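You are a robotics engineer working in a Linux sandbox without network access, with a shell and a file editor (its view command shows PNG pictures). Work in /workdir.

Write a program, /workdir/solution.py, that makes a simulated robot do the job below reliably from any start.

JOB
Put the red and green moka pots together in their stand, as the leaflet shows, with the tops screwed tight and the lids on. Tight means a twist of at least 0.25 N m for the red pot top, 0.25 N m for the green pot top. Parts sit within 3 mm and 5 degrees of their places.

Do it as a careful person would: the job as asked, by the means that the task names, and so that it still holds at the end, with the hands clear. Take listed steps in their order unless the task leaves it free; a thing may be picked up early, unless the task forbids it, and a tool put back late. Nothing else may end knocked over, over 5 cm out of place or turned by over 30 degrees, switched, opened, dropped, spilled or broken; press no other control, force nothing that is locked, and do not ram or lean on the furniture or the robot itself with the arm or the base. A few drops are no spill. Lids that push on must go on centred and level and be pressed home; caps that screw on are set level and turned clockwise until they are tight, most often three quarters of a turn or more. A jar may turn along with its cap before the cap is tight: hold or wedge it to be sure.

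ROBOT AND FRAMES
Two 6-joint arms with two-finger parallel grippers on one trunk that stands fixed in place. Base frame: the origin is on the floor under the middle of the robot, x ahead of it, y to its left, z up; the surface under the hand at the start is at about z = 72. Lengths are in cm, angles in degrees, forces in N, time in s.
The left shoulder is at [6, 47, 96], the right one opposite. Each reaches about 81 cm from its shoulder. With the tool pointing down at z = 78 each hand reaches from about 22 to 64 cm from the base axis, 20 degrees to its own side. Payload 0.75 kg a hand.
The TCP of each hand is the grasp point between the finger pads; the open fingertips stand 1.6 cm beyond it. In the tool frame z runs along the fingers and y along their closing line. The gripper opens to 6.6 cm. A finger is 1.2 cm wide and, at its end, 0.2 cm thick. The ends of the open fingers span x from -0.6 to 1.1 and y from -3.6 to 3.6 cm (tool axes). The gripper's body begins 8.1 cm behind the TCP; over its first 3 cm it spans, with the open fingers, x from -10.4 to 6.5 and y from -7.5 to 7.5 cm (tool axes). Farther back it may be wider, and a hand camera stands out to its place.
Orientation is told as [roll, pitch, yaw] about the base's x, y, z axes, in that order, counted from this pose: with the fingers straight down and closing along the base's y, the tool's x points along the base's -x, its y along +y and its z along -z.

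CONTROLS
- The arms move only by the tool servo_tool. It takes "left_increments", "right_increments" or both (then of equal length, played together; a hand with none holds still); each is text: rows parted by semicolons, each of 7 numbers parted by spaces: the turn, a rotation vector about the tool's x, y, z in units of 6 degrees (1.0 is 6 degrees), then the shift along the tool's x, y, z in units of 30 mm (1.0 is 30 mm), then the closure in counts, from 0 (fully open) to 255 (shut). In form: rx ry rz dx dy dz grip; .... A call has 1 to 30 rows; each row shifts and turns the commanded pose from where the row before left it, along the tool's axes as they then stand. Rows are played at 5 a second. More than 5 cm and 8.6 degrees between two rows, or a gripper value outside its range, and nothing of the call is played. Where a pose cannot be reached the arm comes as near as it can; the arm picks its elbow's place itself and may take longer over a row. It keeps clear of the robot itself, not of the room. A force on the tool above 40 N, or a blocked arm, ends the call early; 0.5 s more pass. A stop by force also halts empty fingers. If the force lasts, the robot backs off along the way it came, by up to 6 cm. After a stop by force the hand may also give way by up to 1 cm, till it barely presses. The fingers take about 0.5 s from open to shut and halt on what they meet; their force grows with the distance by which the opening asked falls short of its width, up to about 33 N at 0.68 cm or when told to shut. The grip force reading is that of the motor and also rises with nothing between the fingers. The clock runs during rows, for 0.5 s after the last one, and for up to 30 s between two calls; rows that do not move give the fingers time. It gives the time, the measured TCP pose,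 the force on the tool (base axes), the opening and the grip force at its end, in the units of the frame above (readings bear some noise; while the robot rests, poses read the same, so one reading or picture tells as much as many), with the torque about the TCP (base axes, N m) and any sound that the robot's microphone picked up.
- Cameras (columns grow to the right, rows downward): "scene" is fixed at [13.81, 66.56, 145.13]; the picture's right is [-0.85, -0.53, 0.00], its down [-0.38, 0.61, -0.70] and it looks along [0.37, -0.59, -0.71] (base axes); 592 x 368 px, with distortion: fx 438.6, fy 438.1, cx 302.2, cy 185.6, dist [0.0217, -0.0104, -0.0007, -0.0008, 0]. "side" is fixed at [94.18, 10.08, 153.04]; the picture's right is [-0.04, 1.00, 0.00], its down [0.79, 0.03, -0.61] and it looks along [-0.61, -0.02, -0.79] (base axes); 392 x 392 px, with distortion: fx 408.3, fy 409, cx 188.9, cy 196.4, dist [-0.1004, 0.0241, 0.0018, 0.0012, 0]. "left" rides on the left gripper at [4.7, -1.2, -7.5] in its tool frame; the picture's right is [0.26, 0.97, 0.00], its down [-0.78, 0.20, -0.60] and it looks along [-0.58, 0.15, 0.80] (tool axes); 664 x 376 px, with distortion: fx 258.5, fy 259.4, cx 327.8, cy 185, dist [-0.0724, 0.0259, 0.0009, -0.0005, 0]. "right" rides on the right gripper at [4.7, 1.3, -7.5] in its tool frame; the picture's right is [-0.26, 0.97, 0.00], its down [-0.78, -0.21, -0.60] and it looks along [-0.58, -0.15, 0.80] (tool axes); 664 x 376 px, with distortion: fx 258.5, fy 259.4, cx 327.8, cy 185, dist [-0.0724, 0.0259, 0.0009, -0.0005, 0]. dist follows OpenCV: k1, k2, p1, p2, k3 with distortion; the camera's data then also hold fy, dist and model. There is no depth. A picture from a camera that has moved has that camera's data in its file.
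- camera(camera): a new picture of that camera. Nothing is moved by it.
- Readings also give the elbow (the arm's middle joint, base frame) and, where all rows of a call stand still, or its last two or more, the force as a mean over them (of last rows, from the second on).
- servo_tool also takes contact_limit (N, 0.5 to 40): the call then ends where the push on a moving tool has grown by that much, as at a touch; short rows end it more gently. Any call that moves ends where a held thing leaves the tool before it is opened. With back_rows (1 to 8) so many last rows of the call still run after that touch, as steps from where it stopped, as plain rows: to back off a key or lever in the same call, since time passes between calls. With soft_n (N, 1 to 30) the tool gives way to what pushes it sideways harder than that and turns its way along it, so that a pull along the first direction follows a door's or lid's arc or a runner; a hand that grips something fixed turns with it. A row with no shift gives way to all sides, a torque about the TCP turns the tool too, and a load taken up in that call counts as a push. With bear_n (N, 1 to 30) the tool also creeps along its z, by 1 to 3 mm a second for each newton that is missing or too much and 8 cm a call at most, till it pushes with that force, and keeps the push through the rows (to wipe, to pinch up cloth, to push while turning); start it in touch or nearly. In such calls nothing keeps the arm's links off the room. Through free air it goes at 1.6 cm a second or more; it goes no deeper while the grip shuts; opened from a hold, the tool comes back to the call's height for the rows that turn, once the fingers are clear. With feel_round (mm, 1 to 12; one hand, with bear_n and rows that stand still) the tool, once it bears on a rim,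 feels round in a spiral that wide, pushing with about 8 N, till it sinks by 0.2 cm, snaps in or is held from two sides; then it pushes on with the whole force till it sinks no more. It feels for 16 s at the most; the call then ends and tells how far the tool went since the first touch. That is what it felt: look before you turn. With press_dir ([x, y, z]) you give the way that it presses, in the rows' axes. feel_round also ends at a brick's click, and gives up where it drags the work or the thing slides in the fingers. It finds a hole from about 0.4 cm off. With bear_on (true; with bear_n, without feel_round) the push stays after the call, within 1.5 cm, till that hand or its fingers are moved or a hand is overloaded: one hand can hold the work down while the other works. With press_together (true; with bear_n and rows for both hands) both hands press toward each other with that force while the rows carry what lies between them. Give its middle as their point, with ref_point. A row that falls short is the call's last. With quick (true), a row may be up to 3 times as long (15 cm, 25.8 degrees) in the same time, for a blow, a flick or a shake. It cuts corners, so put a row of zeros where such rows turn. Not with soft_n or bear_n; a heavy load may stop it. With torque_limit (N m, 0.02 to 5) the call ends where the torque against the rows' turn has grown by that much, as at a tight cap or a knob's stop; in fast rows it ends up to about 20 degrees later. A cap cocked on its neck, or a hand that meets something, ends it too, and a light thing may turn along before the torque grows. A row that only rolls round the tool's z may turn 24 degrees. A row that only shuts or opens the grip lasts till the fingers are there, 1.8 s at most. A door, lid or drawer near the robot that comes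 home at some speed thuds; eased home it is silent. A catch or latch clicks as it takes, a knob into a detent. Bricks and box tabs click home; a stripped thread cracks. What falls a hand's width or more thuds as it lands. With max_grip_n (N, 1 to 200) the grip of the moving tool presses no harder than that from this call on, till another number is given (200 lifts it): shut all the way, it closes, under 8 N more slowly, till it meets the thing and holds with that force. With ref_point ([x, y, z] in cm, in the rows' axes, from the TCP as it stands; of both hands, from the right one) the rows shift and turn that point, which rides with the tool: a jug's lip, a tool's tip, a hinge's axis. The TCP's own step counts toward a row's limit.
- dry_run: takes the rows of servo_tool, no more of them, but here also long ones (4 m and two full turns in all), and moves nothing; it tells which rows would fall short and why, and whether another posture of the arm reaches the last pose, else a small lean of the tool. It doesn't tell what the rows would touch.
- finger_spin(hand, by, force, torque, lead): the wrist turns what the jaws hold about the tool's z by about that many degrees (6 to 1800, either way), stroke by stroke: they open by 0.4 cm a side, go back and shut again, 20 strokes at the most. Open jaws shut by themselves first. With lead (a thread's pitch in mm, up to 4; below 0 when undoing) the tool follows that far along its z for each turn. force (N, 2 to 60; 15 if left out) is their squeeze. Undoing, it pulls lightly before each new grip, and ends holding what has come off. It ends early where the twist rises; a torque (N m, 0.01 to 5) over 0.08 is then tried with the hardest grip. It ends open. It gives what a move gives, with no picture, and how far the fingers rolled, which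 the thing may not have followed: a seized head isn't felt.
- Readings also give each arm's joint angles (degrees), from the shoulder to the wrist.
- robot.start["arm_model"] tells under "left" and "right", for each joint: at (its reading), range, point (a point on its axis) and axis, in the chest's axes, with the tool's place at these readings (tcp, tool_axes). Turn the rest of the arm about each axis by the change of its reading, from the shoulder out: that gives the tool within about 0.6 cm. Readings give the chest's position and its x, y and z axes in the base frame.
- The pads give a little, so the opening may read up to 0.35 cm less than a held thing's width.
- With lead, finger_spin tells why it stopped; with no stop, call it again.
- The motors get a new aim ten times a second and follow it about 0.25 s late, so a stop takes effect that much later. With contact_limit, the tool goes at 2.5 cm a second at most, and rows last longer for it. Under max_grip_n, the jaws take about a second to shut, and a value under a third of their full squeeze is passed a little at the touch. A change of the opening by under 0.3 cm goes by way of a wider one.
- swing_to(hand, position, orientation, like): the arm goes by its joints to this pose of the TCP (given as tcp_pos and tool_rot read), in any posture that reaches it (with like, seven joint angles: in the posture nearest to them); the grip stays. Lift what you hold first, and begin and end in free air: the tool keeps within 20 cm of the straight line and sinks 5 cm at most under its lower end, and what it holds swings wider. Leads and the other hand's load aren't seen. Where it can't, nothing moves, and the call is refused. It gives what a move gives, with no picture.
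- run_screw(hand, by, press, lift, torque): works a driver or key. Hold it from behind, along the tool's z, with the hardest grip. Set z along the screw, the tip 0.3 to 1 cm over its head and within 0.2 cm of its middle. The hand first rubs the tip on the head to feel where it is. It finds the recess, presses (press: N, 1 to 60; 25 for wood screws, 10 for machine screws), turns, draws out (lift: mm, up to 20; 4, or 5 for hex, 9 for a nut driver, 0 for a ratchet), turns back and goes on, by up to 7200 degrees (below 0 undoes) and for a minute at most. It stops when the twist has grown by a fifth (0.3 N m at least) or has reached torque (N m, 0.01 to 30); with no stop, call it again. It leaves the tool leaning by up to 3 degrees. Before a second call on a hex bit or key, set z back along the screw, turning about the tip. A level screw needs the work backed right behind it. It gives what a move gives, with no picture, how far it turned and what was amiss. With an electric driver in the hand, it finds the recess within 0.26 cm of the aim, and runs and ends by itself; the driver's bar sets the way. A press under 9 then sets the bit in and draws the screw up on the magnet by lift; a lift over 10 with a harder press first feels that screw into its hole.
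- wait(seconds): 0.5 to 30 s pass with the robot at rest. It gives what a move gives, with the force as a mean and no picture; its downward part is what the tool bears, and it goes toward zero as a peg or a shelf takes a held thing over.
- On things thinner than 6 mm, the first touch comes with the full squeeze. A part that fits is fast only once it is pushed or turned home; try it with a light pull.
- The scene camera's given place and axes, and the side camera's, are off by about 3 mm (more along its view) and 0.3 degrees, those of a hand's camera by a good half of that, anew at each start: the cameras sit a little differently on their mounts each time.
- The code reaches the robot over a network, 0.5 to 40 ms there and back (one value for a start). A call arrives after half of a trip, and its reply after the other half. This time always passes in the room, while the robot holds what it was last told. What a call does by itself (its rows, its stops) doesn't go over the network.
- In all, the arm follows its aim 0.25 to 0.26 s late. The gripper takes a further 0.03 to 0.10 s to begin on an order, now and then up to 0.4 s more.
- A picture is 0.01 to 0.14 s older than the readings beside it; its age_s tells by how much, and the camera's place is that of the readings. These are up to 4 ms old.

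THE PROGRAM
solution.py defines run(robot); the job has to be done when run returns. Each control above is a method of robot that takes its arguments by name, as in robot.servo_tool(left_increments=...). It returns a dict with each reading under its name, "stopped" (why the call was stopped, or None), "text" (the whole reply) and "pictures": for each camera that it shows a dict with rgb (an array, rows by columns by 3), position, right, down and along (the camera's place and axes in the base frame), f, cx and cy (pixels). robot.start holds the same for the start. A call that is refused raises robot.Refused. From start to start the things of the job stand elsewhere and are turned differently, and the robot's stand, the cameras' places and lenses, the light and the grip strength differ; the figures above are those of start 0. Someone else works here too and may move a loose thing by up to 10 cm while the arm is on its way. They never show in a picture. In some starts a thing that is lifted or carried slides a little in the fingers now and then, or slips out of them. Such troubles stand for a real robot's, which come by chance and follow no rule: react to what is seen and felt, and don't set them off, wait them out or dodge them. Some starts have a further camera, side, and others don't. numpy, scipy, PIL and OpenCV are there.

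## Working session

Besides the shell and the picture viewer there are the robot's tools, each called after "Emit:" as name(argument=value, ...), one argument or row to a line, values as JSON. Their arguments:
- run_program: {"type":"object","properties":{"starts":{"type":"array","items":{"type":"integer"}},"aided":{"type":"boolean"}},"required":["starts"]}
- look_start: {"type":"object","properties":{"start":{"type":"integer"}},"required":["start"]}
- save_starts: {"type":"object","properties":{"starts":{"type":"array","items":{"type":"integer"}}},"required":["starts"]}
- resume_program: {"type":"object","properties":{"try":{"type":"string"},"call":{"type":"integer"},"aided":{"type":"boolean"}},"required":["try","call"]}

Start 0 reads:
time_s: 0.0
left_tcp_pos: [33.67, 10.92, 97.99]
left_tool_rot: [0.7, 0.5, 0.0]
left_contact_force: [0.2, -0.8, -0.1]
left_moment: [0.02, -0.02, -0.02]
left_grip_width: 6.6
left_finger_force: 0.0
left_joint angles: [52.6, 20.5, 0.0, 77.3, 0.0, 83.1, 52.5]
left_elbow: [15.8, 34.04, 122.14]
right_tcp_pos: [37.75, -17.9, 98.44]
right_tool_rot: [-0.4, 0.5, 0.2]
right_contact_force: [0.0, 0.7, 0.3]
right_moment: [-0.04, 0.03, 0.01]
right_grip_width: 6.62
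right_finger_force: 0.1
right_joint angles: [42.5, 15.4, 0.0, 84.1, 0.1, 81.3, 42.3]
right_elbow: [16.26, -37.66, 123.4]
chest position: [-0.01, -0.01, 95.99]
chest axes: [[1.0, 0.0004, 0.0], [-0.0004, 1.0, 0.0], [0.0, 0.0, 1.0]]
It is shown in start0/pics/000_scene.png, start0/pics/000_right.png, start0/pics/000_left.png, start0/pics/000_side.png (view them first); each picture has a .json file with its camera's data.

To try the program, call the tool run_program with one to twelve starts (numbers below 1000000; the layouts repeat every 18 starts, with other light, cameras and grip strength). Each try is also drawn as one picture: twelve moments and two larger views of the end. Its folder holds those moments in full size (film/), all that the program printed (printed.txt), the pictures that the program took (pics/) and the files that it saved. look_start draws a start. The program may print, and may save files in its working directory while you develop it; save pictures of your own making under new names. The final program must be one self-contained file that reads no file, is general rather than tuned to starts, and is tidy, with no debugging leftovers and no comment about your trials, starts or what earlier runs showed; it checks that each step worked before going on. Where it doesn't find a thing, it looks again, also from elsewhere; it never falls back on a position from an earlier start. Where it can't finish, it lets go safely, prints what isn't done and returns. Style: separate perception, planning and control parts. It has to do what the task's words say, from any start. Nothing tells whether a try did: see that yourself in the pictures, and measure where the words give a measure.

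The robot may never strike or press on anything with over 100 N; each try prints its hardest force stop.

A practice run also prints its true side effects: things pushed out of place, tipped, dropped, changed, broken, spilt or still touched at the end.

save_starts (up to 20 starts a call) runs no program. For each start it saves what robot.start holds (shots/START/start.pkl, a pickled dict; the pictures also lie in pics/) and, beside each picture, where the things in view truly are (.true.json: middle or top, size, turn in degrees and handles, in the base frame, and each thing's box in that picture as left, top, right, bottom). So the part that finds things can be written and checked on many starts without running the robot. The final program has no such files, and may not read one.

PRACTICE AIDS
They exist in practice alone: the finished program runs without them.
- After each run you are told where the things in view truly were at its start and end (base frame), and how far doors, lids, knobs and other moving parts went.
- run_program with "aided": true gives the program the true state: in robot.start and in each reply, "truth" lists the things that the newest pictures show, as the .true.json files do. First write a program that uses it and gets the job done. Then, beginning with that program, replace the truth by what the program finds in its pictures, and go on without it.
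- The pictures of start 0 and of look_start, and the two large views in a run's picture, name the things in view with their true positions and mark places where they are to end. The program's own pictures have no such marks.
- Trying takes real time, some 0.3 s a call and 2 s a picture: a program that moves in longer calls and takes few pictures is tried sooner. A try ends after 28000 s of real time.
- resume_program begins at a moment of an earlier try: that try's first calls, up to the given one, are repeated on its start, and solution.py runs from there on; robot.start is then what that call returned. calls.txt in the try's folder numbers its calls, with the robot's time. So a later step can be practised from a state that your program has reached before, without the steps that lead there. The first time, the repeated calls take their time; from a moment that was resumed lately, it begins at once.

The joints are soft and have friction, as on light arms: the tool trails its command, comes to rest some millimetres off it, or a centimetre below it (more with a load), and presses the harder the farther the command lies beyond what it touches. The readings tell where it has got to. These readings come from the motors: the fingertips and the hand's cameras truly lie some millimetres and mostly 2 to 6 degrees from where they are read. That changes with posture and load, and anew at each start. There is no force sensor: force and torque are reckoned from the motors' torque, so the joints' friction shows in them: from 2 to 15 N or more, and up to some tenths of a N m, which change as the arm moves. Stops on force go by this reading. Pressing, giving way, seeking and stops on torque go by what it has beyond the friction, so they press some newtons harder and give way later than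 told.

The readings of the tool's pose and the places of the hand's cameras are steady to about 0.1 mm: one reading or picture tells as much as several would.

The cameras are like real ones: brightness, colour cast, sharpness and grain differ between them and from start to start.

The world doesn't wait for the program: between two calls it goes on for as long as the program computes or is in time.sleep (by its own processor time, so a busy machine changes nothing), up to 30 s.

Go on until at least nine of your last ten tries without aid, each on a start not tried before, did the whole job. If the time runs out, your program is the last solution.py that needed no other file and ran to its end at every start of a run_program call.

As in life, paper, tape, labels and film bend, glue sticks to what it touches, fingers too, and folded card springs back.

```bash
cd /workdir; ls -laR . | head -50; for f in start0/pics/*.json; do echo $f; cat $f; echo; done; nproc; python3 -V; python3 -c "import cv2, scipy, numpy; print(cv2.__version__, scipy.__version__, numpy.__version__)"
```

```text
.:
total 16
drwxr-xr-x  4 agent agent 4096 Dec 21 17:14 .
drwxr-xr-x 22 root  root  4096 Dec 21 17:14 ..
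drwxr-xr-x  2 agent agent 4096 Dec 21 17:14 pics
drwxr-xr-x  3 agent agent 4096 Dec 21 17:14 start0

./pics:
total 8
drwxr-xr-x 2 agent agent 4096 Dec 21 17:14 .
drwxr-xr-x 4 agent agent 4096 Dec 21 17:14 ..

./start0:
total 12
drwxr-xr-x 3 agent agent 4096 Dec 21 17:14 .
drwxr-xr-x 4 agent agent 4096 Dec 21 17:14 ..
drwxr-xr-x 2 agent agent 4096 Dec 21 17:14 pics

./start0/pics:
total 1288
drwxr-xr-x 2 agent agent   4096 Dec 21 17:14 .
drwxr-xr-x 3 agent agent   4096 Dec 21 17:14 ..
-rw-r--r-- 1 agent agent    272 Jan  1  1970 000_left.json
-rw-r--r-- 1 agent agent 357836 Jan  1  1970 000_left.png
-rw-r--r-- 1 agent agent    276 Jan  1  1970 000_right.json
-rw-r--r-- 1 agent agent 330730 Jan  1  1970 000_right.png
-rw-r--r-- 1 agent agent    276 Jan  1  1970 000_scene.json
-rw-r--r-- 1 agent agent 348529 Jan  1  1970 000_scene.png
-rw-r--r-- 1 agent agent    274 Jan  1  1970 000_side.json
-rw-r--r-- 1 agent agent 248939 Jan  1  1970 000_side.png
start0/pics/000_left.json
{"position": [29.02, 9.57, 105.6], "right": [-0.2547, 0.967, 0.0138], "down": [0.7808, 0.1973, 0.5929], "along": [0.5706, 0.1618, -0.8052], "f": 258.5, "cx": 327.8, "cy": 185.0, "fy": 259.4, "dist": [-0.0724, 0.0259, 0.0009, -0.0005, 0], "model": "radial", "age_s": 0.037}
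start0/pics/000_right.json
{"position": [33.07, -16.52, 106.02], "right": [0.2536, 0.9673, -0.0106], "down": [0.7816, -0.1985, 0.5914], "along": [0.57, -0.1582, -0.8063], "f": 258.5, "cx": 327.8, "cy": 185.0, "fy": 259.4, "dist": [-0.0724, 0.0259, 0.0009, -0.0005, 0], "model": "radial", "age_s": 0.054}
start0/pics/000_scene.json
{"position": [13.81, 66.56, 145.13], "right": [-0.8473, -0.531, 0.0], "down": [-0.3796, 0.6056, -0.6994], "along": [0.3714, -0.5926, -0.7147], "f": 438.6, "cx": 302.2, "cy": 185.6, "fy": 438.1, "dist": [0.0217, -0.0104, -0.0007, -0.0008, 0], "model": "radial", "age_s": 0.097}
start0/pics/000_side.json
{"position": [94.18, 10.08, 153.04], "right": [-0.0363, 0.9993, 0.0], "down": [0.7919, 0.0288, -0.6099], "along": [-0.6095, -0.0221, -0.7925], "f": 408.3, "cx": 188.9, "cy": 196.4, "fy": 409.0, "dist": [-0.1004, 0.0241, 0.0018, 0.0012, 0], "model": "radial", "age_s": 0.107}
2
Python 3.13.15
4.12.0 1.16.1 2.3.5
```

View /workdir/start0/pics/000_scene.png

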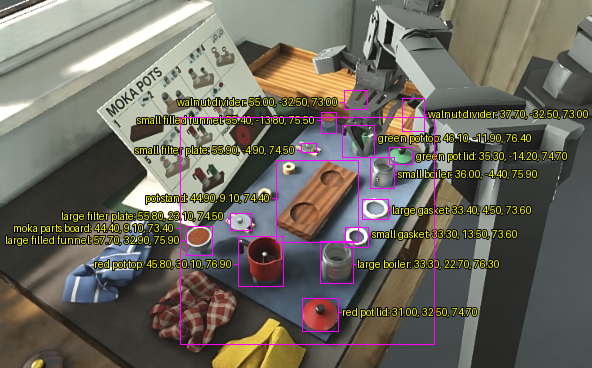

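View /workdir/start0/pics/000_right.png

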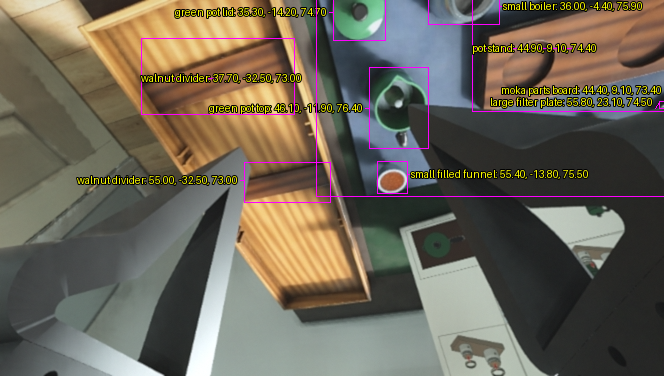

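View /workdir/start0/pics/000_left.png

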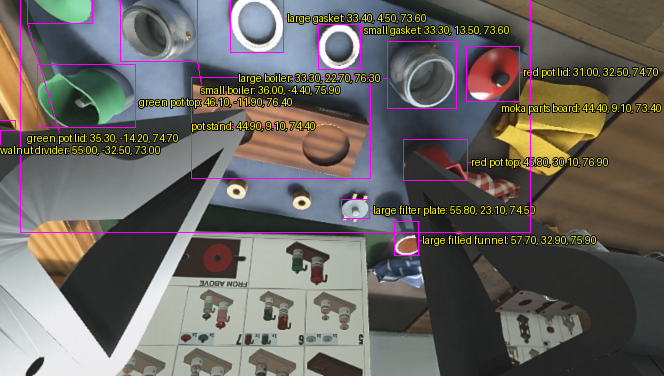

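View /workdir/start0/pics/000_side.png

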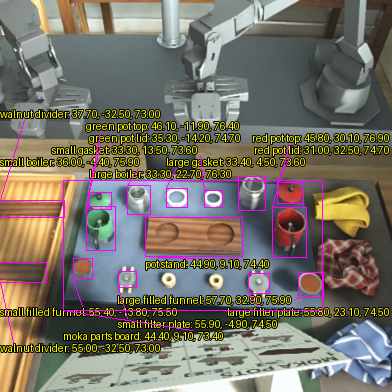

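Emit:
save_starts(
  starts=[0,1,2,3,4,5,6,7,8,9,10,11,12,13,14,15,16,17],
)

```text
shots/0: start.pkl, pics/000_scene.true.json, pics/000_right.true.json, pics/000_left.true.json, pics/000_side.true.json
shots/1: start.pkl, pics/000_scene.true.json, pics/000_right.true.json, pics/000_left.true.json, pics/000_side.true.json
shots/2: start.pkl, pics/000_scene.true.json, pics/000_right.true.json, pics/000_left.true.json, pics/000_side.true.json
shots/3: start.pkl, pics/000_scene.true.json, pics/000_right.true.json, pics/000_left.true.json, pics/000_side.true.json
shots/4: start.pkl, pics/000_scene.true.json, pics/000_right.true.json, pics/000_left.true.json, pics/000_side.true.json
shots/5: start.pkl, pics/000_scene.true.json, pics/000_right.true.json, pics/000_left.true.json, pics/000_side.true.json
shots/6: start.pkl, pics/000_scene.true.json, pics/000_right.true.json, pics/000_left.true.json, pics/000_side.true.json
shots/7: start.pkl, pics/000_scene.true.json, pics/000_right.true.json, pics/000_left.true.json, pics/000_side.true.json
shots/8: start.pkl, pics/000_scene.true.json, pics/000_right.true.json, pics/000_left.true.json, pics/000_side.true.json
shots/9: start.pkl, pics/000_scene.true.json, pics/000_right.true.json, pics/000_left.true.json, pics/000_side.true.json
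shots/10: start.pkl, pics/000_scene.true.json, pics/000_right.true.json, pics/000_left.true.json, pics/000_side.true.json
shots/11: start.pkl, pics/000_scene.true.json, pics/000_right.true.json, pics/000_left.true.json, pics/000_side.true.json
shots/12: start.pkl, pics/000_scene.true.json, pics/000_right.true.json, pics/000_left.true.json, pics/000_side.true.json
shots/13: start.pkl, pics/000_scene.true.json, pics/000_right.true.json, pics/000_left.true.json, pics/000_side.true.json
shots/14: start.pkl, pics/000_scene.true.json, pics/000_right.true.json, pics/000_left.true.json, pics/000_side.true.json
shots/15: start.pkl, pics/000_scene.true.json, pics/000_right.true.json, pics/000_left.true.json, pics/000_side.true.json
shots/16: start.pkl, pics/000_scene.true.json, pics/000_right.true.json, pics/000_left.true.json, pics/000_side.true.json
shots/17: start.pkl, pics/000_scene.true.json, pics/000_right.true.json, pics/000_left.true.json, pics/000_side.true.json
```

```bash
cd /workdir; ls -R shots/0; python3 -c "
import json,pickle
for c in ['scene','side']:
    d=json.load(open(f'shots/0/pics/000_{c}.true.json'))
    print(type(d))
    for t in (d if isinstance(d,list) else d.items()): print(t)
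s=pickle.load(open('shots/0/start.pkl','rb'))
for k,v in s.items():
    if k!='pictures': print(k,':',v)
print({k:{kk:(vv if kk!='rgb' else vv.shape) for kk,vv in v.items()} for k,v in s['pictures'].items()})
"
```

```text
shots/0:
pics
start.pkl

shots/0/pics:
000_left.json
000_left.png
000_left.true.json
000_right.json
000_right.png
000_right.true.json
000_scene.json
000_scene.png
000_scene.true.json
000_side.json
000_side.png
000_side.true.json
<class 'dict'>
('time_s', 0.0)
('things', [{'name': 'pot stand', 'centre': [44.9, 9.1, 74.4], 'size': [21.0, 8.4, 2.4], 'yaw': -90.0, 'tilt': 0, 'foot_top_z': [73.2, 75.6], 'box': [276, 160, 358, 242]}, {'name': 'large boiler', 'centre': [33.3, 22.7, 76.3], 'size': [6.0, 6.0, 6.2], 'yaw': -90.0, 'tilt': 0, 'foot_top_z': [73.2, 79.4], 'box': [320, 241, 353, 283]}, {'name': 'large filled funnel', 'centre': [57.7, 32.9, 75.9], 'size': [4.8, 4.8, 5.3], 'yaw': -165.0, 'tilt': 0, 'foot_top_z': [73.2, 78.5], 'box': [186, 226, 212, 255]}, {'name': 'large gasket', 'centre': [33.4, 4.5, 73.6], 'size': [5.3, 5.3, 0.8], 'yaw': -90.0, 'tilt': 0, 'foot_top_z': [73.2, 74.0], 'box': [362, 199, 388, 219]}, {'name': 'large filter plate', 'centre': [55.8, 23.1, 74.5], 'size': [4.5, 4.5, 1.2], 'yaw': -90.0, 'tilt': 0, 'foot_top_z': [73.9, 75.1], 'box': [230, 213, 251, 230]}, {'name': 'red pot lid', 'centre': [31.0, 32.5, 74.7], 'size': [6.2, 6.2, 3.1], 'yaw': -89.0, 'tilt': 0, 'foot_top_z': [73.2, 76.3], 'box': [302, 298, 338, 331]}, {'name': 'small boiler', 'centre': [36.0, -4.4, 75.9], 'size': [5.2, 5.2, 5.4], 'yaw': -176.0, 'tilt': 0, 'foot_top_z': [73.2, 78.6], 'box': [370, 157, 394, 188]}, {'name': 'small filled funnel', 'centre': [55.4, -13.8, 75.5], 'size': [4.0, 4.0, 4.5], 'yaw': 5.0, 'tilt': 0, 'foot_top_z': [73.2, 77.7], 'box': [321, 112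, 336, 133]}, {'name': 'small gasket', 'centre': [33.3, 13.5, 73.6], 'size': [4.5, 4.5, 0.8], 'yaw': -90.0, 'tilt': 0, 'foot_top_z': [73.2, 74.0], 'box': [345, 227, 368, 247]}, {'name': 'small filter plate', 'centre': [55.9, -4.9, 74.5], 'size': [3.7, 3.7, 1.2], 'yaw': -90.0, 'tilt': 0, 'foot_top_z': [73.9, 75.1], 'box': [301, 143, 316, 152]}, {'name': 'green pot lid', 'centre': [35.3, -14.2, 74.7], 'size': [5.4, 5.4, 3.1], 'yaw': 121.0, 'tilt': 0, 'foot_top_z': [73.2, 76.3], 'box': [389, 147, 412, 164]}, {'name': 'red pot top', 'centre': [45.8, 30.1, 76.9], 'size': [9.4, 6.2, 7.4], 'yaw': -180.0, 'tilt': 0, 'foot_top_z': [73.2, 80.6], 'box': [238, 236, 283, 286]}, {'name': 'green pot top', 'centre': [46.1, -11.9, 76.4], 'size': [8.6, 5.4, 6.4], 'yaw': -180.0, 'tilt': 0, 'foot_top_z': [73.2, 79.6], 'box': [342, 125, 374, 157]}, {'name': 'moka parts board', 'centre': [44.4, 9.1, 73.4], 'size': [54.0, 33.0, 2.8], 'yaw': -90.0, 'tilt': 0, 'foot_top_z': [72.0, 74.8], 'box': [180, 117, 434, 344]}, {'name': 'walnut divider', 'centre': [37.7, -32.5, 73.0], 'size': [19.8, 0.8, 4.0], 'yaw': -90.0, 'tilt': 90, 'foot_top_z': [72.6, 73.4], 'box': [402, 98, 424, 131]}, {'name': 'walnut divider', 'centre': [55.0, -32.5, 73.0], 'size': [19.8, 0.8, 4.0], 'yaw': -90.0, 'tilt': 90, 'foot_top_z': [72.6, 73.4], 'box': [344, 90, 367, 109]}])
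<class 'dict'>
('time_s', 0.0)
('things', [{'name': 'pot stand', 'centre': [44.9, 9.1, 74.4], 'size': [21.0, 8.4, 2.4], 'yaw': -90.0, 'tilt': 0, 'foot_top_z': [73.2, 75.6], 'box': [145, 217, 242, 256]}, {'name': 'large boiler', 'centre': [33.3, 22.7, 76.3], 'size': [6.0, 6.0, 6.2], 'yaw': -90.0, 'tilt': 0, 'foot_top_z': [73.2, 79.4], 'box': [238, 176, 265, 210]}, {'name': 'large filled funnel', 'centre': [57.7, 32.9, 75.9], 'size': [4.8, 4.8, 5.3], 'yaw': -165.0, 'tilt': 0, 'foot_top_z': [73.2, 78.5], 'box': [298, 272, 323, 297]}, {'name': 'large gasket', 'centre': [33.4, 4.5, 73.6], 'size': [5.3, 5.3, 0.8], 'yaw': -90.0, 'tilt': 0, 'foot_top_z': [73.2, 74.0], 'box': [166, 188, 187, 207]}, {'name': 'large filter plate', 'centre': [55.8, 23.1, 74.5], 'size': [4.5, 4.5, 1.2], 'yaw': -90.0, 'tilt': 0, 'foot_top_z': [73.9, 75.1], 'box': [248, 273, 269, 293]}, {'name': 'red pot lid', 'centre': [31.0, 32.5, 74.7], 'size': [6.2, 6.2, 3.1], 'yaw': -89.0, 'tilt': 0, 'foot_top_z': [73.2, 76.3], 'box': [277, 182, 303, 203]}, {'name': 'small boiler', 'centre': [36.0, -4.4, 75.9], 'size': [5.2, 5.2, 5.4], 'yaw': -176.0, 'tilt': 0, 'foot_top_z': [73.2, 78.6], 'box': [127, 185, 150, 214]}, {'name': 'small filled funnel', 'centre': [55.4, -13.8, 75.5], 'size': [4.0, 4.0, 4.5], 'yaw': 5.0, 'tilt': 0, 'foot_top_z': [73.2, 77.7], 'box': [73, 258, 92, 279]}, {'name': 'small gasket', 'centre': [33.3, 13.5, 73.6], 'size': [4.5, 4.5, 0.8], 'yaw': -90.0, 'tilt': 0, 'foot_top_z': [73.2, 74.0], 'box': [204, 190, 222, 207]}, {'name': 'small filter plate', 'centre': [55.9, -4.9, 74.5], 'size': [3.7, 3.7, 1.2], 'yaw': -90.0, 'tilt': 0, 'foot_top_z': [73.9, 75.1], 'box': [118, 271, 136, 287]}, {'name': 'green pot lid', 'centre': [35.3, -14.2, 74.7], 'size': [5.4, 5.4, 3.1], 'yaw': 121.0, 'tilt': 0, 'foot_top_z':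 [73.2, 76.3], 'box': [89, 192, 111, 209]}, {'name': 'red pot top', 'centre': [45.8, 30.1, 76.9], 'size': [9.4, 6.2, 7.4], 'yaw': -180.0, 'tilt': 0, 'foot_top_z': [73.2, 80.6], 'box': [272, 207, 306, 257]}, {'name': 'green pot top', 'centre': [46.1, -11.9, 76.4], 'size': [8.6, 5.4, 6.4], 'yaw': -180.0, 'tilt': 0, 'foot_top_z': [73.2, 79.6], 'box': [86, 206, 115, 250]}, {'name': 'moka parts board', 'centre': [44.4, 9.1, 73.4], 'size': [54.0, 33.0, 2.8], 'yaw': -90.0, 'tilt': 0, 'foot_top_z': [72.0, 74.8], 'box': [63, 180, 322, 310]}, {'name': 'walnut divider', 'centre': [37.7, -32.5, 73.0], 'size': [19.8, 0.8, 4.0], 'yaw': -90.0, 'tilt': 90, 'foot_top_z': [72.6, 73.4], 'box': [-15, 200, 64, 217]}, {'name': 'walnut divider', 'centre': [55.0, -32.5, 73.0], 'size': [19.8, 0.8, 4.0], 'yaw': -90.0, 'tilt': 90, 'foot_top_z': [72.6, 73.4], 'box': [-19, 262, 46, 282]}])
stopped : None
text : time_s: 0.0
left_tcp_pos: [33.67, 10.92, 97.99]
left_tool_rot: [0.7, 0.5, 0.0]
left_contact_force: [0.2, -0.8, -0.1]
left_moment: [0.02, -0.02, -0.02]
left_grip_width: 6.6
left_finger_force: 0.0
left_joint angles: [52.6, 20.5, 0.0, 77.3, 0.0, 83.1, 52.5]
left_elbow: [15.8, 34.04, 122.14]
right_tcp_pos: [37.75, -17.9, 98.44]
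right_tool_rot: [-0.4, 0.5, 0.2]
right_contact_force: [0.0, 0.7, 0.3]
right_moment: [-0.04, 0.03, 0.01]
right_grip_width: 6.62
right_finger_force: 0.1
right_joint angles: [42.5, 15.4, 0.0, 84.1, 0.1, 81.3, 42.3]
right_elbow: [16.26, -37.66, 123.4]
chest position: [-0.01, -0.01, 95.99]
chest axes: [[1.0, 0.0004, 0.0], [-0.0004, 1.0, 0.0], [0.0, 0.0, 1.0]]
time_s : 0.0
left_tcp_pos : [33.67, 10.92, 97.99]
left_tool_rot : [0.7, 0.5, 0.0]
left_contact_force : [0.2, -0.8, -0.1]
left_moment : [0.02, -0.02, -0.02]
left_grip_width : 6.6
left_finger_force : 0.0
left_joint angles : [52.6, 20.5, 0.0, 77.3, 0.0, 83.1, 52.5]
left_elbow : [15.8, 34.04, 122.14]
right_tcp_pos : [37.75, -17.9, 98.44]
right_tool_rot : [-0.4, 0.5, 0.2]
right_contact_force : [0.0, 0.7, 0.3]
right_moment : [-0.04, 0.03, 0.01]
right_grip_width : 6.62
right_finger_force : 0.1
right_joint angles : [42.5, 15.4, 0.0, 84.1, 0.1, 81.3, 42.3]
right_elbow : [16.26, -37.66, 123.4]
chest position : [-0.01, -0.01, 95.99]
chest axes : [[1.0, 0.0004, 0.0], [-0.0004, 1.0, 0.0], [0.0, 0.0, 1.0]]
arm_model : {'left': {'at': [52.56, 20.52, 0.01, 77.27, -0.03, 83.1, 52.46], 'range': [[-175.0, 175.0], [-104.0, 70.0], [0.0, 0.0], [2.0, 178.0], [-175.0, 175.0], [-105.0, 126.0], [-175.0, 175.0]], 'point': [[6.0, 47.0, -4.8], [6.0, 47.0, 0.0], [6.0, 47.0, 0.0], [15.78, 34.22, 26.01], [27.83, 18.49, 23.3], [33.85, 10.62, 21.94], [33.76, 10.75, 11.47]], 'axis': [[0.0, 0.0, -1.0], [0.794, 0.6079, 0.0], [0.0, 0.0, 0.0], [0.794, 0.6079, 0.0], [-0.6023, 0.7867, 0.1355], [0.7941, 0.6079, 0.0005], [0.009, -0.0126, 0.9999]], 'slides': [False, False, False, False, False, False, False], 'tcp': [33.68, 10.87, 1.97], 'tool_axes': [[-1.0, 0.0011, 0.0082], [0.0012, 0.9999, 0.0126], [-0.0082, 0.0126, -0.9999]]}, 'right': {'at': [42.48, 15.36, 0.0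, 84.09, 0.05, 81.27, 42.28], 'range': [[-175.0, 175.0], [-104.0, 70.0], [0.0, 0.0], [2.0, 178.0], [-175.0, 175.0], [-105.0, 126.0], [-175.0, 175.0]], 'point': [[6.0, -47.0, -4.81], [6.0, -47.0, 0.0], [6.0, -47.0, 0.0], [16.1, -37.75, 27.35], [30.65, -24.43, 24.06], [37.92, -17.77, 22.42], [37.82, -17.85, 11.95]], 'axis': [[0.0, 0.0, 1.0], [-0.6753, 0.7376, 0.0], [0.0, 0.0, 0.0], [-0.6753, 0.7376, 0.0], [0.7275, 0.6661, -0.1643], [-0.6752, 0.7377, 0.0009], [-0.01, -0.0079, -0.9999]], 'slides': [False, False, False, False, False, False, False], 'tcp': [37.73, -17.93, 2.45], 'tool_axes': [[-1.0, -0.0025, 0.0092], [-0.0026, 1.0, -0.0079], [-0.0092, -0.0079, -0.9999]]}}
{'scene': {'position': array([ 13.81,  66.56, 145.13]), 'right': array([-0.8473, -0.531 ,  0.    ]), 'down': array([-0.3796,  0.6056, -0.6994]), 'along': array([ 0.3714, -0.5926, -0.7147]), 'f': 438.6, 'cx': 302.2, 'cy': 185.6, 'fy': 438.1, 'dist': array([ 0.0217, -0.0104, -0.0007, -0.0008,  0.    ]), 'model': 'radial', 'age_s': 0.097, 'rgb': (368, 592, 3)}, 'right': {'position': array([ 33.07, -16.52, 106.02]), 'right': array([ 0.2536,  0.9673, -0.0106]), 'down': array([ 0.7816, -0.1985,  0.5914]), 'along': array([ 0.57  , -0.1582, -0.8063]), 'f': 258.5, 'cx': 327.8, 'cy': 185.0, 'fy': 259.4, 'dist': array([-0.0724,  0.0259,  0.0009, -0.0005,  0.    ]), 'model': 'radial', 'age_s': 0.054, 'rgb': (376, 664, 3)}, 'left': {'position': array([ 29.02,   9.57, 105.6 ]), 'right': array([-0.2547,  0.967 ,  0.0138]), 'down': array([0.7808, 0.1973, 0.5929]), 'along': array([ 0.5706,  0.1618, -0.8052]), 'f': 258.5, 'cx': 327.8, 'cy': 185.0, 'fy': 259.4, 'dist': array([-0.0724,  0.0259,  0.0009, -0.0005,  0.    ]), 'model': 'radial', 'age_s': 0.037, 'rgb': (376, 664, 3)}, 'side': {'position': array([ 94.18,  10.08, 153.04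]), 'right': array([-0.0363,  0.9993,  0.    ]), 'down': array([ 0.7919,  0.0288, -0.6099]), 'along': array([-0.6095, -0.0221, -0.7925]), 'f': 408.3, 'cx': 188.9, 'cy': 196.4, 'fy': 409.0, 'dist': array([-0.1004,  0.0241,  0.0018,  0.0012,  0.    ]), 'model': 'radial', 'age_s': 0.107, 'rgb': (392, 392, 3)}}
```

```bash
cd /workdir; mkdir -p v; cat > mont.py <<'E'
import cv2,numpy as np,sys
def mont(files,out,cols=3,scale=1.0,labels=None):
    ims=[cv2.imread(f) if isinstance(f,str) else f for f in files]
    ims=[cv2.resize(i,None,fx=scale,fy=scale,interpolation=cv2.INTER_CUBIC if scale>1 else cv2.INTER_AREA) if scale!=1 else i.copy() for i in ims]
    h=max(i.shape[0] for i in ims);w=max(i.shape[1] for i in ims)
    rows=(len(ims)+cols-1)//cols
    M=np.zeros((rows*h,cols*w,3),np.uint8)
    for k,i in enumerate(ims):
        if labels: cv2.putText(i,str(labels[k]),(3,14),0,0.5,(0,255,255),1)
        M[k//cols*h:k//cols*h+i.shape[0],k%cols*w:k%cols*w+i.shape[1]]=i
    cv2.imwrite(out,M)
E
python3 -c "
from mont import *
mont([f'shots/{i}/pics/000_scene.png' for i in range(9)],'v/a.png',3,1,list(range(9)))
mont([f'shots/{i}/pics/000_scene.png' for i in range(9,18)],'v/b.png',3,1,list(range(9,18)))
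i=cv2.imread('shots/0/pics/000_scene.png')[0:230,80:320]
cv2.imwrite('v/c.png',cv2.resize(i,None,fx=5,fy=5,interpolation=cv2.INTER_CUBIC))
"
```

```text
(no output)
```

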